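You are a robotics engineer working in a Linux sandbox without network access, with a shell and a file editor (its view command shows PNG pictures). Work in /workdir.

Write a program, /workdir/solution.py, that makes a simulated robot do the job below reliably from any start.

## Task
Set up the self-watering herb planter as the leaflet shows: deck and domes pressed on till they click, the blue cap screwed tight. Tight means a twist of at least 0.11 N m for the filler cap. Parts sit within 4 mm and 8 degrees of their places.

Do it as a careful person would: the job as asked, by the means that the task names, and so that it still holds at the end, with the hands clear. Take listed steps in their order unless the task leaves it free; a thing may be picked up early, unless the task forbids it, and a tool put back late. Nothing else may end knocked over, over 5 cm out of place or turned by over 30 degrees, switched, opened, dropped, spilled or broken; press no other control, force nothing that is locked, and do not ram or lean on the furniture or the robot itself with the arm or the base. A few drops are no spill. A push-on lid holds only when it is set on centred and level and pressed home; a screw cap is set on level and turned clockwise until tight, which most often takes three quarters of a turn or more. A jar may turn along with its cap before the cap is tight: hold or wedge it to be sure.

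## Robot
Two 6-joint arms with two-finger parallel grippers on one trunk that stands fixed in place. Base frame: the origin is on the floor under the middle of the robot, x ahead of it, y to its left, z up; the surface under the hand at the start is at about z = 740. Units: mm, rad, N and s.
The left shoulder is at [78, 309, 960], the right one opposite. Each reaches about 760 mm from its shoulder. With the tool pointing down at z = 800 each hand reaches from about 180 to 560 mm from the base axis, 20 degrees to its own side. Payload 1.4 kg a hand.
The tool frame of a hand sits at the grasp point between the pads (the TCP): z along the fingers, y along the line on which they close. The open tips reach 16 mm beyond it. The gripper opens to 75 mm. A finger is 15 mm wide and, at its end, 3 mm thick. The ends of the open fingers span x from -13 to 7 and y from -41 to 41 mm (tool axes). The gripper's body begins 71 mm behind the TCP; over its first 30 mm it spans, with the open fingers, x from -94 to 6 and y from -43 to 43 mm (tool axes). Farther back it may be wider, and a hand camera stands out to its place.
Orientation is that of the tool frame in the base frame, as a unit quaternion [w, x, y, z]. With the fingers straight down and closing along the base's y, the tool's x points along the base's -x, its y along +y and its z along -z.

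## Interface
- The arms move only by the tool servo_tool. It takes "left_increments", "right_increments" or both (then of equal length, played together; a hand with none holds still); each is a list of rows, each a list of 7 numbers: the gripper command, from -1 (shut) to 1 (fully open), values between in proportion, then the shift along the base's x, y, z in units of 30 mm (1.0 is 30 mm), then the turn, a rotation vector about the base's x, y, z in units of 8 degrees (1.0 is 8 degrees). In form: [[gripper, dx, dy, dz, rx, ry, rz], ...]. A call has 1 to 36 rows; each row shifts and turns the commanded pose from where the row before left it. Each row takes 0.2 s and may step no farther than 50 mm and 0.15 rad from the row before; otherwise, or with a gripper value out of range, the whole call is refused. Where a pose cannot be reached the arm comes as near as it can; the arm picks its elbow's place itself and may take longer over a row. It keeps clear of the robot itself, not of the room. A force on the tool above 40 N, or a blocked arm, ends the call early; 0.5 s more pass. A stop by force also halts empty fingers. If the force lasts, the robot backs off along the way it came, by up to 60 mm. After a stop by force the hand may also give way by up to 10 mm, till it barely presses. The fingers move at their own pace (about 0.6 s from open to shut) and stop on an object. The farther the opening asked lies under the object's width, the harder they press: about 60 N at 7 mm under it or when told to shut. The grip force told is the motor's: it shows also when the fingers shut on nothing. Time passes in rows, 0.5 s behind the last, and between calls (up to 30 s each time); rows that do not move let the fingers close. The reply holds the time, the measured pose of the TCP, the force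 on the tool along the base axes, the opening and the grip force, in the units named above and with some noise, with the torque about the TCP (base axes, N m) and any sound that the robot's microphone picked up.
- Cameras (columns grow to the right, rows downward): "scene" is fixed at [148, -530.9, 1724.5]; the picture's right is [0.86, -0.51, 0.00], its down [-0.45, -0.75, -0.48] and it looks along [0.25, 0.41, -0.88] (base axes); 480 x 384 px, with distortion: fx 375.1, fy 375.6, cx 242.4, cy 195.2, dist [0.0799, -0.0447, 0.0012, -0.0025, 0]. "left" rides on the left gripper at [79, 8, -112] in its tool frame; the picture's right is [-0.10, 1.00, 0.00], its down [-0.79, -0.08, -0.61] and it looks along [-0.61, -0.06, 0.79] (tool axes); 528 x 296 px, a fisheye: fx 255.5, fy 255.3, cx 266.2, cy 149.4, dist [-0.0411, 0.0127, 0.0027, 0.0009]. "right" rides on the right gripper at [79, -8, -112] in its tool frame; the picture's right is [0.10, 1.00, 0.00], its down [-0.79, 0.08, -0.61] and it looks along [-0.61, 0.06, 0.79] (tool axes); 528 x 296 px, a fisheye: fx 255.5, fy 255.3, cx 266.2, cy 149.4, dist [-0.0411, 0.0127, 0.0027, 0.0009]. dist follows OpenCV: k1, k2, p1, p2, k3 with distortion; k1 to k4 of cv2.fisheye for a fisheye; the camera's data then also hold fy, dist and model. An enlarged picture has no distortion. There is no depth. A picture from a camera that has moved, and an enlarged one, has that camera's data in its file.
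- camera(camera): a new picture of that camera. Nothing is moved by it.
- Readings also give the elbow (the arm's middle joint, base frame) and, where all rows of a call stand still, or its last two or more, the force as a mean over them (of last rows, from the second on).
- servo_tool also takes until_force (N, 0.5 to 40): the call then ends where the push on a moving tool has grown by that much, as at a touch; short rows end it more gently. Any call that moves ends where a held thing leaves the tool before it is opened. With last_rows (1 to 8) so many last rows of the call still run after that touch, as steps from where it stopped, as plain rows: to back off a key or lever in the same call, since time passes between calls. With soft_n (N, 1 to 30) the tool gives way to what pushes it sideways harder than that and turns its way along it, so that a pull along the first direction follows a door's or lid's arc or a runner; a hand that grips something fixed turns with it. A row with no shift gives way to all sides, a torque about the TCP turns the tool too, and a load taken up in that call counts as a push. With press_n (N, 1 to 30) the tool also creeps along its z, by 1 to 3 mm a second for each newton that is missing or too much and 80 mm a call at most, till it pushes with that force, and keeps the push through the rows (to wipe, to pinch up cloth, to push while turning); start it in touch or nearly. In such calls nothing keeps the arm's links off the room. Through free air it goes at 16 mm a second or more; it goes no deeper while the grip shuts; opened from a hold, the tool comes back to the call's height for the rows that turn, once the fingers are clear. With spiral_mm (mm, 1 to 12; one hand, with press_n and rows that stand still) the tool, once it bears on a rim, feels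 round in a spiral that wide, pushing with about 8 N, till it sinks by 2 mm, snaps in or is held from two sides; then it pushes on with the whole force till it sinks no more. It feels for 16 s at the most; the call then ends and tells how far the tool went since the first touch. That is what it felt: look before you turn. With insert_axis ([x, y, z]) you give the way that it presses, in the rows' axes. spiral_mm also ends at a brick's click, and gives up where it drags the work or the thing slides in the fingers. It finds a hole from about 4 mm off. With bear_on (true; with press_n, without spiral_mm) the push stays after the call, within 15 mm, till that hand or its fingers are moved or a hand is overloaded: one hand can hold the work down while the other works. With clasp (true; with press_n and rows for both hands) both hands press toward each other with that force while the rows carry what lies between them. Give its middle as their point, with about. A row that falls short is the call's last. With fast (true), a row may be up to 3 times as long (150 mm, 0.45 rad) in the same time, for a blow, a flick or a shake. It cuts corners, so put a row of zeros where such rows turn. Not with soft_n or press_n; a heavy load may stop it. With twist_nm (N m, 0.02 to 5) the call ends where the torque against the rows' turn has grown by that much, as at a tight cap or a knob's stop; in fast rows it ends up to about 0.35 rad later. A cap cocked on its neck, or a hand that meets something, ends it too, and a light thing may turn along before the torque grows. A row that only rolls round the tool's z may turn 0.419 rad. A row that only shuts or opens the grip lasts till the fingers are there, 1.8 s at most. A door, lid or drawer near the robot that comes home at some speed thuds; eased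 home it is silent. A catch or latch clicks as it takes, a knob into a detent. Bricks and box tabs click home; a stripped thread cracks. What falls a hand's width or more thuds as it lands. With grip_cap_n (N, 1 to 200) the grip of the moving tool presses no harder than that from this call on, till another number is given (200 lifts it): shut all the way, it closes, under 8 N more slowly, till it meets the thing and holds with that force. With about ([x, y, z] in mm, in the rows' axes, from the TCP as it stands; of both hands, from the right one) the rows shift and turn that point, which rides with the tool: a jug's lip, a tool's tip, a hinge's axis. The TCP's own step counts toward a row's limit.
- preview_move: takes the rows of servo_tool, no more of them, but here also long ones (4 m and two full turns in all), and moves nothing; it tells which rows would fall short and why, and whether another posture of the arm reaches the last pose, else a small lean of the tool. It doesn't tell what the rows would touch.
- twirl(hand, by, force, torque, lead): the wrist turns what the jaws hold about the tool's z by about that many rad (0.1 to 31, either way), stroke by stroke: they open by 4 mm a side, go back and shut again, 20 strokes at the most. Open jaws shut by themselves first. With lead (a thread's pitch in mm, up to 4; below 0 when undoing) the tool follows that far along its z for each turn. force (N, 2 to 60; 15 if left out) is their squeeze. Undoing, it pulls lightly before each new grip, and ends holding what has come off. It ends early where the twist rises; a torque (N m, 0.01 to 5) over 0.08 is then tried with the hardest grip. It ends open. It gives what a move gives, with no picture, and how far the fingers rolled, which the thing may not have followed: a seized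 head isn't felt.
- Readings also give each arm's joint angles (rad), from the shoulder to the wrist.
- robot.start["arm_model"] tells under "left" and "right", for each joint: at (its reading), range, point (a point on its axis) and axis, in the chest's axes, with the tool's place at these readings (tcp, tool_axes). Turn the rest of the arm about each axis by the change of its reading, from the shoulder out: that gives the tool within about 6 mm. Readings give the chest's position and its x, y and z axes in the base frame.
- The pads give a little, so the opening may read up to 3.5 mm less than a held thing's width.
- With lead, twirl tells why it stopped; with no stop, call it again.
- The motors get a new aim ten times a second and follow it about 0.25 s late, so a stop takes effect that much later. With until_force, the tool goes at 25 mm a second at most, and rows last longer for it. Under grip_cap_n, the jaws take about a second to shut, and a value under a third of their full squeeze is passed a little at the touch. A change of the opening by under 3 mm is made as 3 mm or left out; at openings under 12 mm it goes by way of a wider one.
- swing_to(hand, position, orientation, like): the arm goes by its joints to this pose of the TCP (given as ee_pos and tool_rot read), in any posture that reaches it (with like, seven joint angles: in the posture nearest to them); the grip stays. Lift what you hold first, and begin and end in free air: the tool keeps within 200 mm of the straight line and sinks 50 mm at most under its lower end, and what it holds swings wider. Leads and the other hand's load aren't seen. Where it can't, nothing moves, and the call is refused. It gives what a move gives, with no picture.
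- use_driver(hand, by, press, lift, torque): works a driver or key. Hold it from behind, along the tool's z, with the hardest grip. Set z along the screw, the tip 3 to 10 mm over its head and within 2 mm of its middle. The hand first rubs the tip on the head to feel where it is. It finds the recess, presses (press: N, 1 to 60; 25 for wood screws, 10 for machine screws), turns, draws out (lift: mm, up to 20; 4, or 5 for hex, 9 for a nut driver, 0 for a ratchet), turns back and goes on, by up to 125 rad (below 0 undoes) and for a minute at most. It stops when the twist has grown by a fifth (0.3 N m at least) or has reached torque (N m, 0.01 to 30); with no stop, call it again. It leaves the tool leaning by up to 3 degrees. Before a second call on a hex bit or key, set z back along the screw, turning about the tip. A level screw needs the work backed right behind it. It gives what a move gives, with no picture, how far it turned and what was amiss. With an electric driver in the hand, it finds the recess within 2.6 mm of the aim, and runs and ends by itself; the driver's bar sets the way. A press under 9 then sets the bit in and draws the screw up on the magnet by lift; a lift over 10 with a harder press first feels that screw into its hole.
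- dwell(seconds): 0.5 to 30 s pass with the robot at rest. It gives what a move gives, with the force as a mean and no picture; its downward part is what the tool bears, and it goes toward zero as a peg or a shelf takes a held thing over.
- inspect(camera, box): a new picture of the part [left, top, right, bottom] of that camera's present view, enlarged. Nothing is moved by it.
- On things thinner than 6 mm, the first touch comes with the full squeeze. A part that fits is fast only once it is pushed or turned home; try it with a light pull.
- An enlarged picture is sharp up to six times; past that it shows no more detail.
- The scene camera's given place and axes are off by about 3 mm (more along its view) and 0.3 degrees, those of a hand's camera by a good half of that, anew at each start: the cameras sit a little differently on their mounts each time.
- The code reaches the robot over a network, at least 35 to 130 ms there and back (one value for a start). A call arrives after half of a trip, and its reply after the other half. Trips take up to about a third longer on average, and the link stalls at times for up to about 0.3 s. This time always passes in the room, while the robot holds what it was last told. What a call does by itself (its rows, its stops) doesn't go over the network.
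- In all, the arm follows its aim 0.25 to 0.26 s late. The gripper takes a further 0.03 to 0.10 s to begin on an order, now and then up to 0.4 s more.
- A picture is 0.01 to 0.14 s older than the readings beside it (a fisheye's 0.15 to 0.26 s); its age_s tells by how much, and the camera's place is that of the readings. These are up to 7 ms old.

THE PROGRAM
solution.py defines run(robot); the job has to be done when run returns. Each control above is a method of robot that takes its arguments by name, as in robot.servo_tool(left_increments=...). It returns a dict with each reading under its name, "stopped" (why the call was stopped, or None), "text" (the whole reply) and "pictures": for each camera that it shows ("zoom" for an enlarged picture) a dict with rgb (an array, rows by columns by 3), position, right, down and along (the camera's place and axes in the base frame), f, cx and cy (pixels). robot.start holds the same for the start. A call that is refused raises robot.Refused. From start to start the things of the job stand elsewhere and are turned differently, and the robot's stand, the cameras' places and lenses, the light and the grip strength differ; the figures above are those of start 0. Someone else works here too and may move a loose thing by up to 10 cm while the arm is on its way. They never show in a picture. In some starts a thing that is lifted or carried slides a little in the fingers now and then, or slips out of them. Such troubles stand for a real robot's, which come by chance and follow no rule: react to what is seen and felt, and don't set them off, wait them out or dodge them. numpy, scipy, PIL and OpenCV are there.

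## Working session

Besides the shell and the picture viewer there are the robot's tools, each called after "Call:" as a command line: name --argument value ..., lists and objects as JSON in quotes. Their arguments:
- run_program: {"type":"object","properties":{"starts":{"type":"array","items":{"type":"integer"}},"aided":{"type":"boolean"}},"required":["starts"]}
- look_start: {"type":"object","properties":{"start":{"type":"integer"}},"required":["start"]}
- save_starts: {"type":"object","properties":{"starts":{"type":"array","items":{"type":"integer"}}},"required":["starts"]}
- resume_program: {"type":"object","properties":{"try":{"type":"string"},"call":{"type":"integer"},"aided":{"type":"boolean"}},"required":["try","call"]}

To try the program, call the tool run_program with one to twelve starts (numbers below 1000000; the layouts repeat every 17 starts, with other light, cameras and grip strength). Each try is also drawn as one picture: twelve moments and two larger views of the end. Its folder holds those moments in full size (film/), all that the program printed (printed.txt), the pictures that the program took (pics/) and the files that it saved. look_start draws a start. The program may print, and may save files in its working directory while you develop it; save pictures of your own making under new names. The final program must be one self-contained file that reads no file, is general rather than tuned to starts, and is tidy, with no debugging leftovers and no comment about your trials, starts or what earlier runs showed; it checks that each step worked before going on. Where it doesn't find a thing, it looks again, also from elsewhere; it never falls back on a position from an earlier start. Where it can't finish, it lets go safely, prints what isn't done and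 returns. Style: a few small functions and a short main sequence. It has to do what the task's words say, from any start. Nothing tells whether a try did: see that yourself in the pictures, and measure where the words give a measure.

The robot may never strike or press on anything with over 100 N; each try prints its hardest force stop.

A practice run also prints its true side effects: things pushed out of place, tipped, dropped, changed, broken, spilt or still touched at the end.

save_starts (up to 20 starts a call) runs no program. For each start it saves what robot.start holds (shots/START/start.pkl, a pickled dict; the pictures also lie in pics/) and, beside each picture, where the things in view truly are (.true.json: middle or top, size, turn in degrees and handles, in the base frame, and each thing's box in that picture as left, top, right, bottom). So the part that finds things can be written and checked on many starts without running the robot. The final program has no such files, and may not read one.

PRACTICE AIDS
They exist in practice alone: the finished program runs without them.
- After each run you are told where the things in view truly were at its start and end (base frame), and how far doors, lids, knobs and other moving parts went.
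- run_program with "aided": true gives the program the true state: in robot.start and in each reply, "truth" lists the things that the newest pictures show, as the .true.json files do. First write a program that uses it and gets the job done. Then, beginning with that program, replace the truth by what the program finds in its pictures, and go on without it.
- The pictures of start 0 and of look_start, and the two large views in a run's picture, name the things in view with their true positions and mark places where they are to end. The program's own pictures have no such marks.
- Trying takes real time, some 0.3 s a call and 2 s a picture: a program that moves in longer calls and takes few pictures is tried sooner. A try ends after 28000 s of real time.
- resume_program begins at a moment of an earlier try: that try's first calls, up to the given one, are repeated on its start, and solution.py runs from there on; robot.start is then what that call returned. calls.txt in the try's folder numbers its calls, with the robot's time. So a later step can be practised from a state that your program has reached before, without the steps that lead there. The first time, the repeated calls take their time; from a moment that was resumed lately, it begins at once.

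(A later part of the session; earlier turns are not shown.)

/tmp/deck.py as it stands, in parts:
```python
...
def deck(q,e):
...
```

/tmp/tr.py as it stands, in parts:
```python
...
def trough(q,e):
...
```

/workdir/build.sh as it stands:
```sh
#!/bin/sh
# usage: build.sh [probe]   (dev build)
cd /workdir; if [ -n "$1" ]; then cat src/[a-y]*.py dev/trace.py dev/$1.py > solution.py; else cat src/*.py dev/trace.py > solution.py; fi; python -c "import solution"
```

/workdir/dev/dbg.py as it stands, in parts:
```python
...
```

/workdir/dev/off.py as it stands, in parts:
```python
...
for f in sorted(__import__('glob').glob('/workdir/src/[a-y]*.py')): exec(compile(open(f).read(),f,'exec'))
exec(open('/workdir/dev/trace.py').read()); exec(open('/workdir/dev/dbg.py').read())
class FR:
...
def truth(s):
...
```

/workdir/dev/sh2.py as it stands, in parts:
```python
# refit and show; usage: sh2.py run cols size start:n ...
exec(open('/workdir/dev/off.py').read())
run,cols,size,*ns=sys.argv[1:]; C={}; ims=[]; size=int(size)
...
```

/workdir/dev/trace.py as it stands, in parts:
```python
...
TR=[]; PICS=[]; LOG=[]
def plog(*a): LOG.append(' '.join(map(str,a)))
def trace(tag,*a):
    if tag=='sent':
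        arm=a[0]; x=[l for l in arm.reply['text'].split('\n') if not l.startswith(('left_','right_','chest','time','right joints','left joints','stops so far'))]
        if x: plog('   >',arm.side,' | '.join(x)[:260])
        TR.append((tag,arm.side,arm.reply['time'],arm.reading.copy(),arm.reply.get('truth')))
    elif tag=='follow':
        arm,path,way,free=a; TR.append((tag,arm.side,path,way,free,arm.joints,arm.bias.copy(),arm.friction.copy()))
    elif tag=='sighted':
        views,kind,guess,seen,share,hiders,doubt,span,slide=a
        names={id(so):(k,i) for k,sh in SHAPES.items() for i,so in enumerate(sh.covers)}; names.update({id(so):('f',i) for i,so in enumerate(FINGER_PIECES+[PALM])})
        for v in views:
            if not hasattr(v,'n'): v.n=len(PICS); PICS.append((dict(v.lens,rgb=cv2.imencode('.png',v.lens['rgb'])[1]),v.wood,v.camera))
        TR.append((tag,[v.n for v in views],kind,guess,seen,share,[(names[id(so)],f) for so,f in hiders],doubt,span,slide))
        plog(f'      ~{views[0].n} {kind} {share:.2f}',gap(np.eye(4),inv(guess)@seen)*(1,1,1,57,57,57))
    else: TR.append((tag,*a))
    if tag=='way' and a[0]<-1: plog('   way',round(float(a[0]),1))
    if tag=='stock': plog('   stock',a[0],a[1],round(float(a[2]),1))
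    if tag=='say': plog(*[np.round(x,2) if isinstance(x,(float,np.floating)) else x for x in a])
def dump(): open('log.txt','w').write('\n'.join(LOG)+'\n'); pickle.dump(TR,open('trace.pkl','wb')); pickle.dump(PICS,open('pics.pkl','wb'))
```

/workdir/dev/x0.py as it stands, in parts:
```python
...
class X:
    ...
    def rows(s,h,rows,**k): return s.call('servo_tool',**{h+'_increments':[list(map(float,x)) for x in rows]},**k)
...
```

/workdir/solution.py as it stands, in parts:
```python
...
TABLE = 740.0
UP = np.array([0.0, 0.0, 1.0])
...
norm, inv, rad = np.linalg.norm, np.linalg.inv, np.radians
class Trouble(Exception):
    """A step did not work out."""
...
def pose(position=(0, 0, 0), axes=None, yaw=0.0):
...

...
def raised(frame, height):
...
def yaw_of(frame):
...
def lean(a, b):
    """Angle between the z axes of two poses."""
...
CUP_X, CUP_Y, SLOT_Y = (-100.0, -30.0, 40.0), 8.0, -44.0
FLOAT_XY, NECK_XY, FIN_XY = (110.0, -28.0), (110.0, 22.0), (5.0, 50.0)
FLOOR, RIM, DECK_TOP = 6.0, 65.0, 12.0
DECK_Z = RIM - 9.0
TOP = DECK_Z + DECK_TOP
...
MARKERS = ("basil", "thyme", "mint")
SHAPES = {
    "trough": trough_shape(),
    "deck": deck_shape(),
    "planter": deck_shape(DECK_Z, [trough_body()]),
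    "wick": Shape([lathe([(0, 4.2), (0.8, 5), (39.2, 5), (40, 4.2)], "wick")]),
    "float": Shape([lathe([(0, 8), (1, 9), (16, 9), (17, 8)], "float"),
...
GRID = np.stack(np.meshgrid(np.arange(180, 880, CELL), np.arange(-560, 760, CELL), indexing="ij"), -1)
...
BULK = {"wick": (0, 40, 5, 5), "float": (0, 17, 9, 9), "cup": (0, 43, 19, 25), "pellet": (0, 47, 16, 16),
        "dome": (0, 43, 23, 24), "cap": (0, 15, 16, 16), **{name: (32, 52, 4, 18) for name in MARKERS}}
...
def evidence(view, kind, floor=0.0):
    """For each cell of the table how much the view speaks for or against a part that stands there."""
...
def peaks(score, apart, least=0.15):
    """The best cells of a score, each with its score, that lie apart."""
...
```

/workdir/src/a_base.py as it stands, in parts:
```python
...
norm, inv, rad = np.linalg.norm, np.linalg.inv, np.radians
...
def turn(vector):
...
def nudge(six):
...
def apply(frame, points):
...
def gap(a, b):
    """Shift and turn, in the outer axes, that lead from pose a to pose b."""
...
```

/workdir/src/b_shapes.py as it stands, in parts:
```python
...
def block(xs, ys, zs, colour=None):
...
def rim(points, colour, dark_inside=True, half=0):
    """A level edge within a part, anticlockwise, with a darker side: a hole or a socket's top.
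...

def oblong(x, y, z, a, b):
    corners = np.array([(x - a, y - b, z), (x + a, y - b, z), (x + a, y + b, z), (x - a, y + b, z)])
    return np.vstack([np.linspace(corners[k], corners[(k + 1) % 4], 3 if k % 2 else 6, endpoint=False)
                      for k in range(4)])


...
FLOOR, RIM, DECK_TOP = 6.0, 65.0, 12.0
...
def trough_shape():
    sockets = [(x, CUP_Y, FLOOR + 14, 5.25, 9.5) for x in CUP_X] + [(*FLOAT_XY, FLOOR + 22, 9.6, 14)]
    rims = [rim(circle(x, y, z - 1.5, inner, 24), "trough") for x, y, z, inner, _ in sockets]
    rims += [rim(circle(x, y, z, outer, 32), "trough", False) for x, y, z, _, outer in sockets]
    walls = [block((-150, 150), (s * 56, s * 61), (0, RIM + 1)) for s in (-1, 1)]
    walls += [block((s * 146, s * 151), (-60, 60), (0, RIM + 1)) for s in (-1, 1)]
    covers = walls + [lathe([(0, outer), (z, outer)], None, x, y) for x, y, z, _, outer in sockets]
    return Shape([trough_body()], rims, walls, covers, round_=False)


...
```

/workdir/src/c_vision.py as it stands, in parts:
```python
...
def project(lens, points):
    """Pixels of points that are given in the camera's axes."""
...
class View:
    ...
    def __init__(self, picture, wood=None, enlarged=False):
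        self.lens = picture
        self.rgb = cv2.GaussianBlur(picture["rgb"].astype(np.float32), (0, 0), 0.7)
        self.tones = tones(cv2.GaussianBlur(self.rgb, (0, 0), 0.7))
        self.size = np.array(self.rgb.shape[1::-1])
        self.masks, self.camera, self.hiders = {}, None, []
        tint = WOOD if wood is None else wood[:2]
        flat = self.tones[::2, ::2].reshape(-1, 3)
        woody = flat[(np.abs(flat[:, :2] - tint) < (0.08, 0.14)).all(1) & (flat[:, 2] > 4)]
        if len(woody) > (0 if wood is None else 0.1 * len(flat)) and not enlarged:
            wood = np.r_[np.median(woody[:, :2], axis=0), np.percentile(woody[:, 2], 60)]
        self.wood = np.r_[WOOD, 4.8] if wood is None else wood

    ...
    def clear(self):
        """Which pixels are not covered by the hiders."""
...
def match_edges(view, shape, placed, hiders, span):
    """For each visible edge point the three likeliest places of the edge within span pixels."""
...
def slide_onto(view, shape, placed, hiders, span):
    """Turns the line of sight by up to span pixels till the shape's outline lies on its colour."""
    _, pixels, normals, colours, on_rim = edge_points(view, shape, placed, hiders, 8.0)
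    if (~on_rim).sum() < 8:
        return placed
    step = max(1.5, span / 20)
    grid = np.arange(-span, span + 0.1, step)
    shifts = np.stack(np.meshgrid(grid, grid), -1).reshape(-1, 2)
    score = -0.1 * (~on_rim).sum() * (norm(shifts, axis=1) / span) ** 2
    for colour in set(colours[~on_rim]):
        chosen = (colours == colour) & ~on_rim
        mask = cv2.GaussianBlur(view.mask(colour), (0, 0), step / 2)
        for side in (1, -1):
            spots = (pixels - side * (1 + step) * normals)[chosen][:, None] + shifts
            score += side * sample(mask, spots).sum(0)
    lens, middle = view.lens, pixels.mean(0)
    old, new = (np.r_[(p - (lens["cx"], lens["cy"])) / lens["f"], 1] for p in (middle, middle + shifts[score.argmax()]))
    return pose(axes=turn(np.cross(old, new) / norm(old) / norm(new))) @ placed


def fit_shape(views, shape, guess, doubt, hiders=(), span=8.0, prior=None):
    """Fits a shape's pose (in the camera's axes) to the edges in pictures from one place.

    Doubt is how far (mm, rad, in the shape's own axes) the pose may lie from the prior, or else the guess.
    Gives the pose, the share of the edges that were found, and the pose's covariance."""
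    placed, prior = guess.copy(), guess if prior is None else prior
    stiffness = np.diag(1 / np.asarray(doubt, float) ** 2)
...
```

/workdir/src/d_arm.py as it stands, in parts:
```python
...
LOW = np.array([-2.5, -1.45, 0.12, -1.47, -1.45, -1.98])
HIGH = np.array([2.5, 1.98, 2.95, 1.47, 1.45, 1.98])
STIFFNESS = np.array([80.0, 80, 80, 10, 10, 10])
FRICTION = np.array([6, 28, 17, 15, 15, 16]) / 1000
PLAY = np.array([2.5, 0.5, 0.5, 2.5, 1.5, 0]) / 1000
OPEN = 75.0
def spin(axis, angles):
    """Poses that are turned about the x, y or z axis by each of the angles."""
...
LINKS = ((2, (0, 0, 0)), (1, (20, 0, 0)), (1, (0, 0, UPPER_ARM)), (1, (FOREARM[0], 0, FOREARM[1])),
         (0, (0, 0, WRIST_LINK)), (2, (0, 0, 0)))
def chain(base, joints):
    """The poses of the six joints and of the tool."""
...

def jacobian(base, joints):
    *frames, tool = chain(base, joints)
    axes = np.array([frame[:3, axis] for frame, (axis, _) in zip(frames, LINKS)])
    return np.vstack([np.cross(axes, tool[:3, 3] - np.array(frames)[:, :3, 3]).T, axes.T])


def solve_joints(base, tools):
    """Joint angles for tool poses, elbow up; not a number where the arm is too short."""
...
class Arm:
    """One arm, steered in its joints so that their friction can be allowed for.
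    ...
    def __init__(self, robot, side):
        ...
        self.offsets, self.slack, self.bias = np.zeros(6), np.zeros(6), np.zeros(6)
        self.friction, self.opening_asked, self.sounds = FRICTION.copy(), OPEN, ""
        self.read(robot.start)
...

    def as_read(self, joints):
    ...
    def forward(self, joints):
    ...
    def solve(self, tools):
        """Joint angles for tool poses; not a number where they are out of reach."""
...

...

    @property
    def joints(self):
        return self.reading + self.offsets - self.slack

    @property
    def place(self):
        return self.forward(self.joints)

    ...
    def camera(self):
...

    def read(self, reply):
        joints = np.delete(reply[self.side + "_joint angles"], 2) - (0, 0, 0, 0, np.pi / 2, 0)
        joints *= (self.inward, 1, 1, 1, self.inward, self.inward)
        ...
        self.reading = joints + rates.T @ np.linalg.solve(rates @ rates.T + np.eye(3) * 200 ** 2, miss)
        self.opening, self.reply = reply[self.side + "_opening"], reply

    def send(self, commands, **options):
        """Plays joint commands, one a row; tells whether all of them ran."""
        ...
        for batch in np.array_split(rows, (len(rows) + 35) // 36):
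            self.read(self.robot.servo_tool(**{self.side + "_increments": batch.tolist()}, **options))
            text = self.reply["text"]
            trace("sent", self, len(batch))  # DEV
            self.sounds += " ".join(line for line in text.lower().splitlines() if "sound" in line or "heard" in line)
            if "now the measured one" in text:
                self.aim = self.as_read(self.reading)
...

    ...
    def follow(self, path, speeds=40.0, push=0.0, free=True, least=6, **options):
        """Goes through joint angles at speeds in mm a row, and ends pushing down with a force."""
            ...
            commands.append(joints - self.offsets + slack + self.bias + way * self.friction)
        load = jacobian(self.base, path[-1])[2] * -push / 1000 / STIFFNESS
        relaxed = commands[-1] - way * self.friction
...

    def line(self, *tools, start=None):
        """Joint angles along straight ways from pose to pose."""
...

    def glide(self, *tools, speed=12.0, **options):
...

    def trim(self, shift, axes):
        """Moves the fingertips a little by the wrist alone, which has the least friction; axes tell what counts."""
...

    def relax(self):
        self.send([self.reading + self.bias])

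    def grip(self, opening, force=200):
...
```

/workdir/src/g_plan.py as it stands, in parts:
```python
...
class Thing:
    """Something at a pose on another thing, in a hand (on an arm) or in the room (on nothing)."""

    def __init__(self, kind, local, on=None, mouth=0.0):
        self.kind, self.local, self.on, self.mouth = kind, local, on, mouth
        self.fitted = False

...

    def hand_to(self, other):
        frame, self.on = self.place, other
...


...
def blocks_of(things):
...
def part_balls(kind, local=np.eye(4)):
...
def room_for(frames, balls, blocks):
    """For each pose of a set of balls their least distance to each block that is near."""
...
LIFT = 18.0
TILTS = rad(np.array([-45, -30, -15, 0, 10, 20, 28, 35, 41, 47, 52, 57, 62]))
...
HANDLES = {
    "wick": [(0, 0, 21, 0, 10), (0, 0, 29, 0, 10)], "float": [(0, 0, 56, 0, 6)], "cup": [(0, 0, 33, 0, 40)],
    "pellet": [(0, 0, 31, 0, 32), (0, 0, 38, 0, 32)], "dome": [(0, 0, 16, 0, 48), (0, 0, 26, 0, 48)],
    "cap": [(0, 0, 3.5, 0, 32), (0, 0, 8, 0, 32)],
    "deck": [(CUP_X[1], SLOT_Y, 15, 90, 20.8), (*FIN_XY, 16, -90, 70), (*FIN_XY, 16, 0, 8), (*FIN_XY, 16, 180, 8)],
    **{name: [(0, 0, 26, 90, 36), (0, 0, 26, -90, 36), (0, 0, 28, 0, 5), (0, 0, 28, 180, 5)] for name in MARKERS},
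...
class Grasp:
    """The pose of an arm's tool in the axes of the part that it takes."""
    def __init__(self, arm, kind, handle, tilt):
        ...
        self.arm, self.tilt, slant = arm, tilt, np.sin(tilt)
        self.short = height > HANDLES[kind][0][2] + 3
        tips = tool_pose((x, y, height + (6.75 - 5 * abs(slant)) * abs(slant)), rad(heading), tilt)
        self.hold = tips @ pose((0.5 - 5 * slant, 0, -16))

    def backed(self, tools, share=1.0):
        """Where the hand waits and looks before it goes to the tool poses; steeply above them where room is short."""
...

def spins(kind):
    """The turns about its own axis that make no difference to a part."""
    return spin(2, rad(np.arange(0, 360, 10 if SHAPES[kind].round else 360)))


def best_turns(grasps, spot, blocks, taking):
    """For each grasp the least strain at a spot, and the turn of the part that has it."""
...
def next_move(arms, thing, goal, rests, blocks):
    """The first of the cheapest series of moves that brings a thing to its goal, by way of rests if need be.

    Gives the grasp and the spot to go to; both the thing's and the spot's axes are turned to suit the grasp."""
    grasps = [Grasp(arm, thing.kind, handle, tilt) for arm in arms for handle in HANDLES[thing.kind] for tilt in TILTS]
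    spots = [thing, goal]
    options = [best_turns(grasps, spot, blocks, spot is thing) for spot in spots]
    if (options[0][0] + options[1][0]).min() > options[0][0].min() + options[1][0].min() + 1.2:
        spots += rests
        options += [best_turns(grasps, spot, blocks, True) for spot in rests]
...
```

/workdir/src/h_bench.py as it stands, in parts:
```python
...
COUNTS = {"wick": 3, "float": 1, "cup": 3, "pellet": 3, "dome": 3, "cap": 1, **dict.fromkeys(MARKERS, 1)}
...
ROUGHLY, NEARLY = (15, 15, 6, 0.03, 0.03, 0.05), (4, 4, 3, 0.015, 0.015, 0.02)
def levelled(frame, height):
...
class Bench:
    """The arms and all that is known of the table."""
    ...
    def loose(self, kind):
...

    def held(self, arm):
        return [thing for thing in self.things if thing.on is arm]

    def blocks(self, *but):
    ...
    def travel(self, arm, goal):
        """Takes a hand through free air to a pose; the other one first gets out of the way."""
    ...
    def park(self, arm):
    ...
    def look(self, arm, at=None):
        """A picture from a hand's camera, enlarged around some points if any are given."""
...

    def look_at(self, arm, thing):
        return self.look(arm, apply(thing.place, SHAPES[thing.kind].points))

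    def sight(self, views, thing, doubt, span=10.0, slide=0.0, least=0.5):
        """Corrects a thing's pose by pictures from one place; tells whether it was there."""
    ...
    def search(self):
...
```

```bash
cd /workdir && python - <<'E'
p='src/c_vision.py'; s=open(p).read()
i=s.index('def fit_shape(')
s=s[:i]+'''def edge_misses(match, placed, swell, scale):
    """How far each edge lies from its likeliest place, how that changes with the pose, and how far to trust it."""
    view, points, normals, places, scores = match
    moved = apply(placed, points)
    steps = np.eye(3)[:, None] * 1e-3
    now = (project(view.lens, moved) * normals).sum(1)
    rates = ((project(view.lens, moved + steps) * normals).sum(2) - now).T @ placed[:3, :3] / 1e-3
    misses = places - now[:, None] - swell
    weights = scores / (1 + (misses / scale) ** 2) ** 2 / max(scale, 1.0) ** 2
    best = np.arange(len(points)), weights.argmax(1)
    return misses[best], np.c_[rates, np.cross(points, rates), np.ones(len(points))], weights[best]


def fit_shape(views, shape, guess, doubt, hiders=(), span=8.0, prior=None):
    """Fits a shape's pose (in the camera's axes) to the edges in pictures from one place.

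    Doubt is how far (mm, rad, in the shape's own axes) the pose may lie from the prior, or else the guess; span is
    how far to seek, in pixels of a plain picture. Blur may swell all edges alike, so that is fitted too.
    Gives the pose, the share of the edges that were found, and the pose's covariance."""
    placed, prior, swell = guess.copy(), guess if prior is None else prior, 0.0
    stiffness = np.diag(1 / np.r_[doubt, 0.5] ** 2)
    for widths in np.geomspace([max(span * view.zoom, 3.0) for view in views], 2.0, 5):
        matches = [(match_edges(view, shape, placed, hiders, width), width) for view, width in zip(views, widths)]
        if not any(match for match, _ in matches):
            return guess, 0.0, inv(stiffness)[:6, :6]
        for part in np.geomspace(0.67, 0.27, 4):
            misses, rates, weights = map(np.concatenate, zip(*(edge_misses(match, placed, swell, max(part * width, 0.6))
                                                              for match, width in matches if match)))
            information = rates.T @ (rates * weights[:, None]) + stiffness
            pull = rates.T @ (misses * weights) + stiffness @ np.r_[gap(np.eye(4), inv(placed) @ prior), -swell]
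            step = np.linalg.solve(information, pull)
            placed, swell = placed @ nudge(step[:6]), swell + step[6]
    return placed, ((weights > 0) & (np.abs(misses) < 1.5)).sum() / max(len(misses), 20), inv(information)[:6, :6]
'''
s=s.replace('''        self.lens = picture
''','''        self.lens, self.zoom = picture, picture["f"] / 255
''')
s=s.replace('''    step = max(1.5, span / 20)
''','''    span *= view.zoom
    step = max(1.5, span / 20)
''')
open(p,'w').write(s)
p='src/b_shapes.py'; s=open(p).read()
s=s.replace('''def oblong(x, y, z, a, b):''','''def oblong(x, y, z, a, b, count=3):''').replace('3 if k % 2 else 6','count * (2 - k % 2)')
s=s.replace('''    walls = [block((-150, 150), (s * 56, s * 61), (0, RIM + 1)) for s in (-1, 1)]
    walls += [block((s * 146, s * 151), (-60, 60), (0, RIM + 1)) for s in (-1, 1)]
''','''    rims += [rim(oblong(0, 0, RIM - 0.5, 147.4, 57.4, 16), "trough", half=1)]
    walls = [block((-150, 150), (s * 57, s * 60), (0, RIM - 1)) for s in (-1, 1)]
    walls += [block((s * 147, s * 150), (-60, 60), (0, RIM - 1)) for s in (-1, 1)]
''')
open(p,'w').write(s)
E
for s in 0 3 11; do grep -A60 "== deck" runs/013_start$s/log.txt | grep -E "trough|==|down" | cut -c1-90; done
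```

```text
== deck [347.8  59.9 740.8] left 0 20.8 to [371.9  98.6 740. ] 2.34
  down [0.4 0.2 0.1]
== deck [371.9  98.6 740. ] left 20 20.8 to [543.4  31.3 797.3] 1.33
      ~63 trough 0.91 [-0.3 -1.8  1.5  0.1 -0.3 -0.1]
      ~64 trough 0.75 [-0.7  0.3 -0.3 -0.2 -0.1 -0.1]
      ~65 trough 0.75 [ 0.  -0.  -0.   0.1 -0.  -0. ]
  down [-1.4 -1.8  5.4]
      ~66 trough 0.95 [-1.8  0.7  0.6  0.1  0.   0.1]
      ~67 trough 0.87 [ 0.8  0.1 -0.9  0.1 -0.2 -0.1]
  down [-1.  -1.7  5.9]
      ~68 trough 0.95 [ 1.3 -0.7  0.9 -0.   0.2 -0. ]
  down [-1.1 -2.3  1.1]
== deck [360.5  47.8 740. ] left 0 20.8 to [360.5  47.8 740. ] 3.49
  down [ 0.3  0.3 -0.2]
== deck [360.5  47.8 740. ] left -15 8 to [520.2  20.5 796.5] 2.48
      ~39 trough 0.00 [ 0.  0.  0. -0. -0. -0.]
      ~40 trough 0.00 [0. 0. 0. 0. 0. 0.]
      ~41 trough 0.00 [ 0.  0.  0. -0. -0. -0.]
  down [2.9 1.7 4.4]
      ~42 trough 0.00 [ 0.  0.  0. -0. -0. -0.]
      ~43 trough 0.00 [ 0.  0. -0. -0. -0. -0.]
  down [1.4 2.4 4.6]
      ~44 trough 0.00 [ 0.  0.  0. -0. -0. -0.]
      ~45 trough 0.00 [ 0.  0.  0. -0. -0. -0.]
  down [1.9 1.2 5.1]
      ~46 trough 0.00 [-0. -0.  0. -0. -0.  0.]
  down [0.3 1.7 4.7]
== deck [342.1  66.8 740.6] left 10 20.8 to [509.3  38.  795.3] 1.4
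      ~57 trough 0.69 [ 3.1  5.7  1.7  0.1  0.2 -2.3]
      ~58 trough 0.52 [-0.1 -1.8 -1.6  0.  -0.2  0.5]
  down [ 1.1 -1.3  4.3]
      ~59 trough 0.53 [ 0.7  0.2  1.1 -0.  -0.4  1.2]
      ~60 trough 0.71 [-0.7  0.3 -0.4  0.2 -0.   0.3]
  down [-0.5  1.7  7.6]
      ~61 trough 0.63 [-2.5  0.6  0.8  0.2  0.1  0. ]
  down [-0.9  2.2  1.7]
```

```bash
cd /workdir && OMP_NUM_THREADS=1 python dev/sh2.py 013 2 296 0:63 0:64 11:57 11:58 3:39 0:46
```

```text
0:63 trough 0.92 [-0.13 -1.87  1.39 -0.36 -0.36 -0.1 ]
0:63 deck 0.77 [-0.16 -1.1  -1.68 -1.64  0.24  0.22]
0:64 trough 0.82 [-0.58  0.38 -0.23 -0.22  0.01 -0.04]
0:64 deck 0.72 [-0.3   0.61 -0.48  0.27  0.27  0.21]
11:57 trough 0.91 [ 1.22  0.33  1.62 -0.22 -0.75 -0.26]
11:57 deck 0.93 [-0.01 -0.35 -0.24 -0.1   0.05 -0.24]
11:58 trough 0.57 [-0.55 -3.44 -2.17 -0.19 -0.27  1.12]
11:58 deck 0.92 [-0.18  0.24 -0.33 -0.24 -0.04 -0.03]
3:39 trough 0.00 [ 0.  0.  0. -0. -0. -0.]
3:39 deck 0.92 [-0.01  1.03  0.16  0.54  0.04 -0.07]
0:46 trough 0.71 [-1.48 -2.24 -0.15  0.2  -0.47  0.18]
```

View /workdir/m.png

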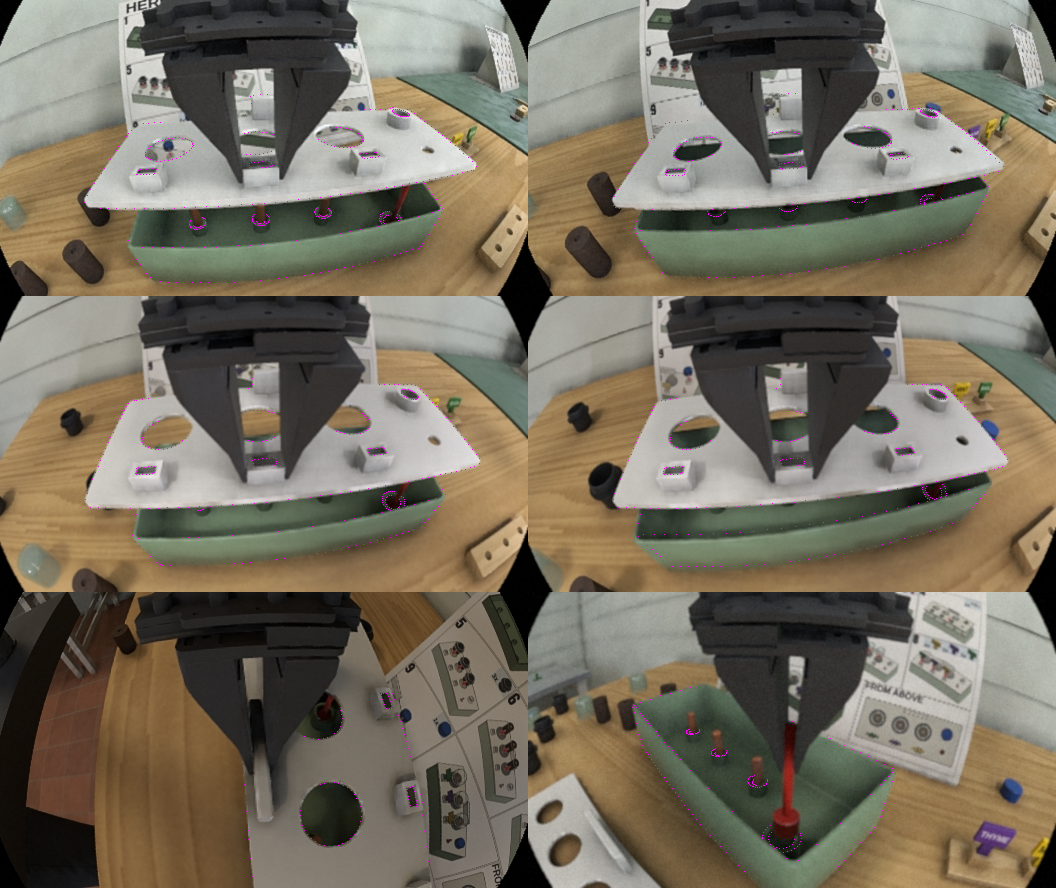

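```bash
cd /workdir && python - <<'E'
p='src/d_arm.py'; s=open(p).read()
s=s.replace('FRICTION = np.array([6, 28, 17, 15, 15, 16]) / 1000','FRICTION = np.array([8, 27, 13, 16, 17, 18]) / 1000')
s=s.replace('''def jacobian(base, joints):
    *frames, tool = chain(base, joints)
    axes = np.array([frame[:3, axis] for frame, (axis, _) in zip(frames, LINKS)])
    return np.vstack([np.cross(axes, tool[:3, 3] - np.array(frames)[:, :3, 3]).T, axes.T])
''','''def jacobian(base, joints, point=None):
    """How each joint shifts and turns the tool, or a point that rides with it."""
    *frames, tool = chain(base, joints)
    axes = np.array([frame[:3, axis] for frame, (axis, _) in zip(frames, LINKS)])
    return np.vstack([np.cross(axes, (tool[:3, 3] if point is None else point) - np.array(frames)[:, :3, 3]).T, axes.T])
''')
s=s.replace('self.opening_asked, self.sounds = FRICTION.copy(), OPEN, ""','self.opening_asked, self.heard = FRICTION.copy(), OPEN, ""')
s=s.replace('''            self.sounds += " ".join(line for line in text.lower().splitlines() if "sound" in line or "heard" in line)
''','''            self.heard += text.lower()
''')
i=s.index('        load = jacobian(self.base, path[-1])'); j=s.index('    def line(')
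s=s[:i]+'''        load = self.load(push, path[-1])
        relaxed = commands[-1] - way * self.friction
        ending = [commands[-1] + load / 2, commands[-1] + load, commands[-1] + load] if push else [commands[-1], relaxed]
        self.slack = slack
        done = self.send([(commands[0] + self.reading + self.bias) / 2, *commands, *ending], **options)
        trace("follow", self, path, way, free and done and not push)  # DEV
        if done and free and not push:
            miss = np.clip(path[-1] - self.joints, -0.02, 0.02) * (np.abs(course[-1] - course[-6:][0]) > 0.003)
            self.bias = np.clip(self.bias + 0.5 * miss, -0.025, 0.025)
            self.friction = np.clip(self.friction + 0.15 * miss * way, FRICTION * 0.6, FRICTION * 1.6)
        return done

    def load(self, force, joints):
        """How far the commands have to lie beyond the joints for the fingertips to push down with a force."""
        tips = apply(self.forward(joints), (0, 0, 10))
        return jacobian(self.true_base, joints, tips)[2] * -force / 1000 / STIFFNESS

'''+s[j:]
i=s.index('    def trim('); j=s.index('    def relax(')
s=s[:i]+'''    def trim(self, point, goal, free_way):
        """Brings a point that rides with the tool onto a line through goal, by the wrist, which is the most exact."""
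        across = np.linalg.svd(free_way[None])[2][1:]
        local = apply(inv(self.place), point)
        for _ in range(3):
            point = apply(self.place, local)
            if norm(across @ (goal - point)) < 0.7:
                break
            step = np.linalg.solve(across @ jacobian(self.true_base, self.joints, point)[:3, 3:5], across @ (goal - point))
            self.follow([self.joints + np.r_[0, 0, 0, np.clip(step, -0.05, 0.05), 0]], least=3)

    def dip(self, point, goal, then, push):
        """Lowers a point through goal by the shoulder alone, so that it cannot stray, and goes on to a pose."""
        local = apply(inv(self.place), point)
        sink = jacobian(self.true_base, self.joints, point)[:3, 1]
        self.trim(point, goal, sink)
        joints = self.joints + np.eye(6)[1] * min(goal[2] - 2 - apply(self.place, local)[2], 0) / sink[2]
        then = pose(np.r_[self.forward(joints)[:2, 3] - then[:2, 3], 0]) @ then
        path = np.vstack([joints, self.line(then, start=self.forward(joints))])
        self.follow(path[~np.isnan(path).any(1)], 5.0, push)

    def bear(self, forces):
        """Pushes down on what the tool rests on, harder and harder till something clicks; tells whether it did."""
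        start, self.heard = self.reading + self.bias, ""
        unit = self.load(1.0, self.joints)
        lead = np.sign(unit) * self.friction * (np.abs(unit) > 0.001)
        reached = 0.0
        for force in forces:
            ramp = [start + lead + unit * f for f in (*np.linspace(reached, force, 5)[1:], force, force)]
            done, reached = self.send(ramp), force
            trace("say", "  bear", force, self.reply[self.side + "_ft_force"], self.place[:3, 3], "click" in self.heard)  # DEV
            if "click" in self.heard or not done:
                break
        if done:
            self.send([self.reading + self.bias + unit * f for f in np.linspace(reached, 0, 5)[1:]])
        return "click" in self.heard

'''+s[j:]
open(p,'w').write(s)

p='src/g_plan.py'; s=open(p).read()
s=s.replace('''    "cap": [(0, 0, 3.5, 0, 32), (0, 0, 8, 0, 32)],
''','''    "cap": [(0, 0, 3.5, 0, 32), (0, 0, 8, 0, 32)], "button": [(0, 0, 0, 0, 0)],
''')
s=s.replace('''    return spin(2, rad(np.arange(0, 360, 10 if SHAPES[kind].round else 360)))''','''    return spin(2, rad(np.arange(0, 360, 10 if kind == "button" or SHAPES[kind].round else 360)))''')
s=s.replace('''    options = [best_turns(grasps, spot, blocks, spot is thing) for spot in spots]
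''','''    options = [best_turns(grasps, spot, blocks, spot is thing) for spot in spots]
    options[1][0][[grasp.blind for grasp in grasps]] = np.inf
''')
s=s.replace('''        self.short = height > HANDLES[kind][0][2] + 3
''','''        self.short = height > HANDLES[kind][0][2] + 3
        self.blind = kind == "deck" and heading % 180 == 0
''')
s=s.replace('''    grasps = [Grasp(arm, thing.kind, handle, tilt) for arm in arms for handle in HANDLES[thing.kind] for tilt in TILTS]
''','''    grasps = all_grasps(arms, thing.kind)
''')
s=s.replace('''def spins(kind):''','''def all_grasps(arms, kind):
    return [Grasp(arm, kind, handle, tilt) for arm in arms for handle in HANDLES[kind] for tilt in TILTS]


def spins(kind):''')
s=s.replace('''    def __init__(self, kind, local, on=None, mouth=0.0):
        self.kind, self.local, self.on, self.mouth = kind, local, on, mouth
''','''    def __init__(self, kind, local, on=None, mouth=0.0):
        self.kind, self.local, self.on, self.mouth = kind, local, on, mouth
''')
open(p,'w').write(s)
E
cat > src/i_handle.py <<'E'


# ---------------------------------------------------------------- taking and putting

SQUEEZE = {"deck": 200}
# How far above its seat a part that is caught loosely at first begins to fit closely.
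SNUG = {"deck": 9.0, "dome": 12.0}
HELD, SLID = (0.7, 0.7, 1.5, 0.02, 0.02, 0.015), (5, 5, 9, 0.15, 0.15, 0.05)


def spot_part(bench, arm, thing):
    """Finds a part that should be before the hand; tells whether it is where it was thought to be."""
    expected, view = thing.place, bench.look(arm)
    if thing.on is not None:
        bench.sight([view], thing.root, ROUGHLY, 14, 30)
    found = bench.sight([view], thing, ROUGHLY, 12, 35)
    if not found and thing.kind in BULK:
        near = norm(GRID - expected[:2, 3], axis=-1) < 130
        for place, _ in peaks(evidence(view, thing.kind) * near, 20)[:3]:
            thing.place = pose((*place, expected[2, 3]), yaw=yaw_of(expected))
            others = [other for other in bench.loose(thing.kind) if other is not thing]
            if all(norm(other.place[:2, 3] - place) > 18 for other in others) and bench.sight([view], thing, ROUGHLY, 10):
                found = True
                break
    if not found:
        trace("say", "lost", thing.kind, expected[:3, 3])  # DEV
        thing.place = expected
        bench.search()
        return False
    if norm(thing.place[:2, 3] - expected[:2, 3]) > 18:
        trace("say", "moved", thing.kind, expected[:3, 3], thing.place[:3, 3])  # DEV
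        thing.place = levelled(thing.place, expected[2, 3])
        return False
    bench.sight([bench.look_at(arm, thing)], thing, NEARLY, 4)
    trace("say", "spot", thing.kind, gap(expected, thing.place) * (1, 1, 1, 57, 57, 57))  # DEV
    return True


def take(bench, thing, grasp):
    """Picks up a part; tells whether that worked."""
    arm = grasp.arm
    arm.opening_asked = min(grasp.width + 20, OPEN)
    bench.travel(arm, grasp.backed(raised(thing.place @ grasp.hold, thing.mouth)))
    if not spot_part(bench, arm, thing):
        return False
    for attempt in range(3):
        goal = thing.place @ grasp.hold
        arm.glide(grasp.backed(goal, 0.35), goal)
        bench.sight([bench.look_at(arm, thing)], thing, NEARLY, 6, 12)
        miss = (inv(arm.place) @ thing.place @ grasp.hold)[:3, 3]
        trace("say", "  at", attempt, miss)  # DEV
        if abs(miss[2]) < 3 and norm(miss[:2]) < 5:
            break
    if norm(miss[:2]) > 1.2:
        arm.trim(arm.place[:3, 3], apply(arm.place, miss), arm.place[:3, 2])
    arm.grip(0, SQUEEZE.get(thing.kind, 20))
    trace("say", "  grip", arm.opening, arm.reply[arm.side + "_gripper_force"], (inv(arm.place) @ thing.place @ grasp.hold)[:3, 3])  # DEV
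    if not -4.5 < arm.opening - grasp.width < 3:
        let_go(arm, grasp)
        return False
    thing.hand_to(arm)
    thing.local[1, 3] -= (thing.local @ grasp.hold)[1, 3]
    arm.glide(raised(arm.place, thing.mouth + LIFT), free=False)
    return True


def let_go(arm, grasp, mouth=0.0):
    arm.relax()
    arm.grip(max(arm.opening, grasp.width) + 9)
    arm.glide(grasp.backed(raised(arm.place, mouth), 0.3), grasp.backed(raised(arm.place, mouth)))


def see_both(bench, arm, thing, spot, first=False):
    """Looks at the held part and at what it is to go onto."""
    if arm.opening < 2:
        raise Dropped
    wide = bench.look(arm)
    close = [] if thing.kind == "deck" else [bench.look_at(arm, thing, raised(spot.place, spot.mouth)[:3, 3])]
    if not bench.sight(close or [wide], thing, HELD, 4, least=0.7):
        if not bench.sight(close or [wide], thing, SLID, 12, 25):
            trace("say", "  held not seen")  # DEV
    if spot.on is not None:
        if first:
            spot.root.place = levelled(spot.root.place, TABLE)
            bench.sight([wide], spot.root, ROUGHLY, 14, 35)
        if not bench.sight([wide] + close, spot.root, NEARLY, 6):
            trace("say", "  base not seen")  # DEV
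        if spot.on is not spot.root and not first:
            bench.sight(close, spot.on, (1.5, 1.5, 1, 0.01, 0.01, 0.01), 3)


def put(bench, thing, grasp, spot):
    """Sets the held part down on a spot, or into it, trying anew where it catches on an edge."""
    arm, snug = grasp.arm, min(SNUG.get(thing.kind, 99), spot.mouth)

    def over(height):
        return raised(spot.place, height) @ inv(thing.local)

    bench.travel(arm, grasp.backed(over(spot.mouth), 0.8))
    see_both(bench, arm, thing, spot, True)
    trace("say", "  held", gap(inv(grasp.hold), thing.local) * (1, 1, 1, 57, 57, 57))  # DEV
    height = spot.mouth
    for beyond in (0, 0, 2, -2, 0, 3.5, -3.5, 0):
        arm.glide(over(height + 12), over(height + 6), speed=9)
        see_both(bench, arm, thing, spot)
        trace("say", "  over", offset(spot, thing), np.degrees(lean(spot.place, thing.place)))  # DEV
        if height > snug:
            arm.trim(thing.place[:3, 3], spot.place[:3, 3], UP)
            height = snug
            arm.glide(over(height + 5), speed=5, free=False)
            see_both(bench, arm, thing, spot)
            trace("say", "  near", offset(spot, thing), np.degrees(lean(spot.place, thing.place)))  # DEV
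        away = (thing.place[:3, 3] - arm.camera[:3, 3]) * (1, 1, 0)
        arm.dip(thing.place[:3, 3], raised(spot.place, height)[:3, 3] + beyond * away / norm(away), over(-1), 3.0)
        trace("say", "  down", offset(spot, thing), np.degrees(lean(spot.place, thing.place)))  # DEV
        if snug < spot.mouth:
            arm.relax()
            see_both(bench, arm, thing, spot)
            trace("say", "  seen", offset(spot, thing), np.degrees(lean(spot.place, thing.place)))  # DEV
        if not snug or offset(spot, thing)[2] < 0.5 * snug:
            break
        height = spot.mouth if offset(spot, thing)[2] > snug + 5 else snug
    thing.on, thing.local, thing.mouth = spot.on, spot.local, spot.mouth
    let_go(arm, grasp)
    bench.sight([bench.look_at(arm, thing)], thing, NEARLY, 6, 12)
    trace("say", "  left", offset(spot, thing), np.degrees(lean(spot.place, thing.place)))  # DEV
    thing.local = spot.local


def offset(spot, thing):
    return (inv(spot.place) @ thing.place)[:3, 3]


def press(bench, position, on):
    """Pushes down with the shut fingers at a place on the planter; tells whether it clicked."""
    button = Thing("button", pose(np.add(position, (0, 0, 6))), bench.trough)
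    grasps = all_grasps(bench.arms, "button")
    costs, turns = best_turns(grasps, button, bench.blocks(), False)
    grasp, button.local = grasps[costs.argmin()], button.local @ turns[costs.argmin()]
    arm = grasp.arm
    trace("say", "== press", position, arm.side, round(np.degrees(grasp.tilt)), costs.min())  # DEV
    arm.opening_asked = 0
    bench.travel(arm, grasp.backed(button.place @ grasp.hold, 0.6))
    bench.sight([bench.look(arm)], bench.trough, ROUGHLY, 14, 35)
    arm.glide(button.place @ grasp.hold, speed=9)
    arm.dip(apply(arm.place @ inv(grasp.hold), (0, 0, 0)), button.place[:3, 3] - 6 * UP, raised(button.place @ grasp.hold, -10), 2.0)
    bench.sight([bench.look(arm)], bench.trough, NEARLY, 6)  # DEV
    trace("say", "  touch", (inv(button.place) @ arm.place @ inv(grasp.hold))[:3, 3])  # DEV
    clicked = arm.bear((10, 17, 24, 31, 36))
    arm.glide(grasp.backed(arm.place, 0.6), free=False)
    bench.sight([bench.look(arm)], bench.trough, NEARLY, 6)  # DEV
    return clicked


def bring(bench, kind, goal):
    """Brings a part of that kind to its goal, setting it down on the way where one grasp will not do."""
    thing = None
    for _ in range(10):
        if thing not in bench.things:
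            if not bench.loose(kind):
                bench.search()
                continue
            thing = min(bench.loose(kind), key=lambda other: norm(other.place[:2, 3] - goal.place[:2, 3]))
        grasp, spot = next_move(bench.arms, thing, goal, rests_for(bench, thing), bench.blocks(thing))
        trace("say", "==", kind, thing.place[:3, 3], grasp.arm.side, round(np.degrees(grasp.tilt)), grasp.width, "to", spot.place[:3, 3], TR[-1][2])  # DEV
        try:
            if take(bench, thing, grasp):
                put(bench, thing, grasp, spot)
                if spot is goal:
                    return thing
        except Dropped:
            trace("say", "DROPPED")  # DEV
            bench.things.remove(thing)
            bench.search()
    raise Trouble(f"the {kind} would not go to its place")


def rests_for(bench, thing):
    """Where a part may be set down for a new grasp."""
    kind, home = thing.kind, bench.deck_home
    if kind == "deck":
        spots = [Thing(kind, pose((x, y, 0)) @ home @ pose(yaw=rad(angle + end)))
                 for x in (0, 25) for y in (0, 40) for angle in (-24, -12, 0, 12, 24) for end in (0, 180)]
    elif kind in MARKERS:
        spots = [Thing(kind, pose((x, SLOT_Y, TOP), yaw=end), bench.trough, 14.0) for x in CUP_X for end in (0, np.pi)]
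        spots += [Thing(kind, pose((*NECK_XY, TOP - 12), yaw=rad(angle)), bench.trough, 24.0) for angle in range(0, 360, 20)]
    elif bench.deck.fitted:
        spots = [Thing(kind, home @ pose((x, y, 0))) for x in (-120, -60, 0, 60, 120) for y in (-30, 30)]
    else:
        spots = [Thing(kind, pose((x, y, DECK_TOP)), bench.deck)
                 for x, y in ((-65, -22), (5, -22), (75, -15), (78, 30), (-65, 38), (-133, 30), (-133, -25))]
    others = blocks_of([other for other in bench.things if other is not thing and other.kind != "room"
                        and (other.kind not in ("trough", "deck") or kind == "deck")])
    return [spot for spot in spots if room_for(spot.place[None], part_balls(kind), others).min() > 8]
E
cat > src/z_main.py <<'E'


# ---------------------------------------------------------------- the job

def fit(bench, kind, position, mouth, on=None):
    on = on or bench.trough
    thing = bring(bench, kind, Thing(kind, pose(position), on, mouth))
    thing.fitted = True
    return thing


def set_wicks(bench):
    for x in CUP_X:
        fit(bench, "wick", (x, CUP_Y, FLOOR), 14)


def set_float(bench):
    fit(bench, "float", (*FLOAT_XY, FLOOR), 22)


def set_deck(bench):
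    fit(bench, "deck", (0, 0, DECK_Z), 23)


def press_deck(bench):
    press(bench, (5, 0, TOP), bench.deck)


def set_cups(bench):
    for x in CUP_X:
        fit(bench, "cup", (x, CUP_Y, TOP - 28), 28)


def set_pellets(bench):
    for cup in bench.fitted("cup"):
        fit(bench, "pellet", (0, 0, 16), 27, cup).local = pose((0, 0, 5))


def set_domes(bench):
    for cup in bench.fitted("cup"):
        dome = fit(bench, "dome", (0, 0, 31), 21, cup)
        press(bench, apply(cup.local, (0, 0, 31 + 45)), dome)


def set_markers(bench):
    rack = bench.loose(MARKERS[0])[0].place[:3, 3]
    for kind, x in sorted(zip(MARKERS, CUP_X), key=lambda slot: -norm(apply(bench.trough.place, (slot[1], 0, 0)) - rack)):
        fit(bench, kind, (x, SLOT_Y, TOP), 14)


def set_cap(bench):
    fit(bench, "cap", (*NECK_XY, TOP + 3), 9)


STEPS = {"finding the parts": Bench.survey, "wicks": set_wicks, "float": set_float, "deck": set_deck, "press": press_deck, "cups": set_cups,
         "pellets": set_pellets, "domes": set_domes, "markers": set_markers, "cap": set_cap}


def run(robot):
    bench, to_do = Bench(robot), list(STEPS)
    bench, to_do = resumed(robot, bench, to_do)  # DEV
    try:
        while to_do:
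            snap(bench, to_do)  # DEV
            STEPS[to_do[0]](bench)
            to_do.pop(0)
        bench.park(bench.active)
    except Trouble as trouble:
        print(f"Not done: {', '.join(to_do)} ({trouble}).")
    finally:  # DEV
        dump()  # DEV
E
python - <<'E'
p='/workdir/src/g_plan.py'; s=open(p).read()
s=s.replace('''    def hand_to(self, other):''','''    @property
    def root(self):
        """The lowest of the things that this one rests on."""
        return self.on.root if isinstance(self.on, Thing) else self

    def hand_to(self, other):''')
open(p,'w').write(s)
p='/workdir/src/h_bench.py'; s=open(p).read()
s=s.replace('''    def held(self, arm):''','''    def fitted(self, kind):
        return [thing for thing in self.things if thing.kind == kind and thing.fitted]

    def held(self, arm):''')
s=s.replace('''    def look_at(self, arm, thing):
        return self.look(arm, apply(thing.place, SHAPES[thing.kind].points))
''','''    def look_at(self, arm, thing, *more):
        """A picture that is enlarged around a part and some more points, unless the part is large."""
        shape = SHAPES[thing.kind]
        return self.look(arm, np.vstack([apply(thing.place, shape.points), *more]) if shape.radius < 100 else None)
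''')
open(p,'w').write(s)
p='/workdir/dev/trace.py'; s=open(p).read()
s=s.replace("if x: plog('   >'","if x: plog('   >'").replace("def dump():","""class Counting:
    def __init__(s,r,n=0): s.r=r; s.n=n; s.start=r.start; s.Refused=r.Refused; s.t=r.start['time']
    def __getattr__(s,k):
        f=getattr(s.r,k)
        def g(**a):
            s.n+=1; x=f(**a); s.t=x.get('time',s.t); return x
        return g
def resumed(robot,bench,to_do):
    n=0
    if 'STATE' in globals():
        import base64,zlib; st=pickle.loads(zlib.decompress(base64.b64decode(STATE))); n=st['n']; to_do=[k for k in STEPS if k in st['to_do'] or k not in st['all']]; bench=unfreeze(st,bench)
    if 'STOP' in globals(): to_do=to_do[:to_do.index(STOP)+1]
    bench.robot=Counting(robot,n)
    for a in bench.arms: a.robot=bench.robot
    return bench,to_do
def unfreeze(st,bench):
    for a,d in zip(bench.arms,st['arms']): a.__dict__.update(d)
    T=[Thing(d['kind'],d['local']) for d in st['things']]; A=T+bench.arms
    for t,d in zip(T,st['things']): t.__dict__.update(d); t.on=None if d['on'] is None else A[d['on']]
    bench.things=T; bench.__dict__.update(st['plain'])
    for k,i in st['refs'].items(): setattr(bench,k,A[i])
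    return bench
def snap(bench,to_do):
    A=bench.things+bench.arms; ix=lambda o:None if o is None else [i for i,x in enumerate(A) if x is o][0]
    st=dict(n=bench.robot.n,to_do=list(STEPS)[list(STEPS).index(to_do[0]):],all=list(STEPS),arms=[{k:v for k,v in a.__dict__.items() if k not in('robot','lens','reply','heard')} for a in bench.arms],things=[dict(t.__dict__,on=ix(t.on)) for t in bench.things],
        refs={k:ix(v) for k,v in bench.__dict__.items() if isinstance(v,(Thing,Arm))},plain={k:v for k,v in bench.__dict__.items() if isinstance(v,(np.ndarray,float,int))})
    pickle.dump(st,open(f"snap_{to_do[0].split()[0]}.pkl",'wb')); plog('#####',to_do[0],'call',bench.robot.n,'t',round(bench.robot.t),'cpu',round(_t.process_time())); dump(False)
def dump(all=True):
    open('log.txt','w').write('\\n'.join(LOG)+'\\n')
    if all: dump_()
def dump_():""").replace("def dump_(): open('log.txt','w').write('\\n'.join(LOG)+'\\n'); ","def dump_(): ")
open(p,'w').write(s)
E
cat > res.sh <<'E'
#!/bin/sh
# usage: res.sh try step [stop]   (dev build that resumes from a snapshot)
cd /workdir; ./build.sh; python - "$@" <<'P'
import sys,pickle,zlib,base64
b=open(f'runs/{sys.argv[1]}/snap_{sys.argv[2]}.pkl','rb').read()
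open('solution.py','a').write(f"STATE={base64.b64encode(zlib.compress(b))!r}\n"+(f"STOP={sys.argv[3]!r}\n" if len(sys.argv)>3 else '')); print('call',pickle.loads(b)['n'])
P
E
chmod +x res.sh; ./build.sh; tail -5 dev/trace.py | cut -c1-200; python -m pyflakes solution.py 2>&1 | head
```

```text
    pickle.dump(st,open(f"snap_{to_do[0].split()[0]}.pkl",'wb')); plog('#####',to_do[0],'call',bench.robot.n,'t',round(bench.robot.t),'cpu',round(_t.process_time())); dump(False)
def dump(all=True):
    open('log.txt','w').write('\n'.join(LOG)+'\n')
    if all: dump_()
def dump_(): pickle.dump(TR,open('trace.pkl','wb')); pickle.dump(PICS,open('pics.pkl','wb'))
python3.13: No module named pyflakes
```

```bash
cd /workdir && cat > dev/sim.py <<'E'
# smoke test with an ideal arm and no vision; usage: sim.py layouts...
exec(open('/workdir/dev/off.py').read()); exec(open('/workdir/src/z_main.py').read())
import time,os,traceback; os.chdir('/tmp')
class Fake:
    class Refused(Exception): pass
    def __init__(s): s.start=FR.start; s.t=0; s.arms={}; s.calls=0
    def servo_tool(s,**k):
        side='left' if 'left_increments' in k else 'right'; a=s.arms[side]; rows=k[side+'_increments']; s.t+=.2*len(rows)+.6; s.calls+=1
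        assert 1<=len(rows)<=36 and np.isfinite(rows).all()
        for r in rows:
            a.T=pose(a.T[:3,3]+np.array(r[1:4])*30,turn(np.array(r[4:])*rad(8))@a.T[:3,:3]); c=solve_joints(a.base,a.T)
            if np.isnan(c).any() or (c<LOW-.1).any() or (c>HIGH+.1).any(): plog('   !! command out of reach',c)
            else: a.q=np.clip(a.q,c-FRICTION,c+FRICTION)
        return s.reply(side,rows[-1][0])
    def reply(s,side,g):
        a=s.arms[side]; q=a.q*(a.inward,1,1,1,a.inward,a.inward)+(0,0,0,0,np.pi/2,0)
        return {side+'_joint angles':np.insert(q,2,0),side+'_ee_pos':a.as_read(a.q)[:3,3],side+'_opening':max((g+1)*37.5,s.width),side+'_gripper_force':0,side+'_ft_force':0,side+'_moment':np.zeros(3),'text':'click' if s.click else '','stopped':None,'time':s.t}
_take,_bear=take,Arm.bear
def take(b,t,g): R.width=g.width-1; return _take(b,t,g)
def bear(a,f): 
    q=a.q; R.click=True; x=_bear(a,f[-1:]); R.click=False; a.q=q; a.T=a.aim=a.as_read(q); a.reading=q; return x
Arm.bear=bear
class V: pass
def look(b,arm,at=None): v=V(); v.camera=arm.camera; R.pics+=1; return v
Bench.look=look; Bench.sight=lambda *a,**k:True
def survey(b):
    for a in b.arms: b.park(a)
    T=[Thing(k,p) for k,p in truth(S)]; X=pickle.load(open('/workdir/dev/extra.pkl','rb')).get(S%17,[]) if os.path.exists('/workdir/dev/extra.pkl') else []
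    for k,p in X+[('dome',(330,520)),('dome',(560,470)),('dome',(430,620)),('cap',(620,-300)),('wick',(400,-400)),('cup',(300,400)),('pellet',(450,450))]:
        if sum(t.kind==k for t in T)<COUNTS.get(k,0) and all(norm(t.place[:2,3]-p)>25 for t in T): T.append(Thing(k,pose((*p,TABLE))))
    d={t.kind:t for t in T}; b.trough,b.deck=d['trough'],d['deck']; b.deck_home=b.deck.place
    for m in MARKERS: d[m].mouth=14.; T.append(Thing('rack',raised(d[m].place,-8)))
    b.things+=T; b.free=np.ones(GRID.shape[:2],bool)
STEPS[list(STEPS)[0]]=survey
for S in map(int,sys.argv[1:]):
    R=Fake(); R.width=0; R.click=False; R.pics=0; LOG.clear(); TR.clear(); t0=time.time()
    _init=Arm.__init__
    def init(a,r,side): _init(a,r,side); a.T=a.aim; a.q=a.reading; R.arms[side]=a
    Arm.__init__=init
    try: run(R)
    except Exception: traceback.print_exc()
    Arm.__init__=_init
    o=''
    for l in LOG:
        if l.startswith('=='):
            m=re.match(r'== (\w+) .*(left|right) (-?\d+) (\S+)(?: to .* (\S+))?',l); c=float(m[5] or m[4]); o+=f' {m[1][:2]}{m[2][0].upper()}{m[3]}'+(f'({c:.1f})' if c>3 else '')
        if l.startswith(('   way','   !!')): o+=' '+l.strip()[:12]
    print(S,o,'| t',round(R.t),'calls',R.calls,'pics',R.pics,'cpu',round(time.time()-t0),flush=True)
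E
OMP_NUM_THREADS=1 python dev/sim.py 0 3 2>&1 | tail -30
```

```text
0  wiR35(3.3) wiL28 wiR41 wiR28 flR28 deL0 deL20 prL28 cuL28 cuL28 cuL35 peL28 peL35 peL35 doL28 prL35 doL35 prL35 doL35 prR35 baR35(3.1) baL28 thR41 miR35 caR28 | t 680 calls 276 pics 190 cpu 9
3  wiR28 wiR28 wiL28 flL47 deL0(5.1) deL-15(4.1) way -8.5 deL20 prL28 cuL35 cuL35 cuL28 peL28 peL35 peL62(3.5) doL28 prR28 doL35 prR28 doL28 prL28 miR52(6.9) miL20(4.2) miL35 thR52(7.3) thL20(4.5) thL41 baR-30 caR47(3.6) | t 821 calls 315 pics 212 cpu 12
```

```bash
cd /workdir && ./build.sh && df -h . | tail -1 && (sleep 100; top -b -n1 | head -12 > /tmp/top.txt) > /dev/null 2>&1 &
```

```text
(no output)
```

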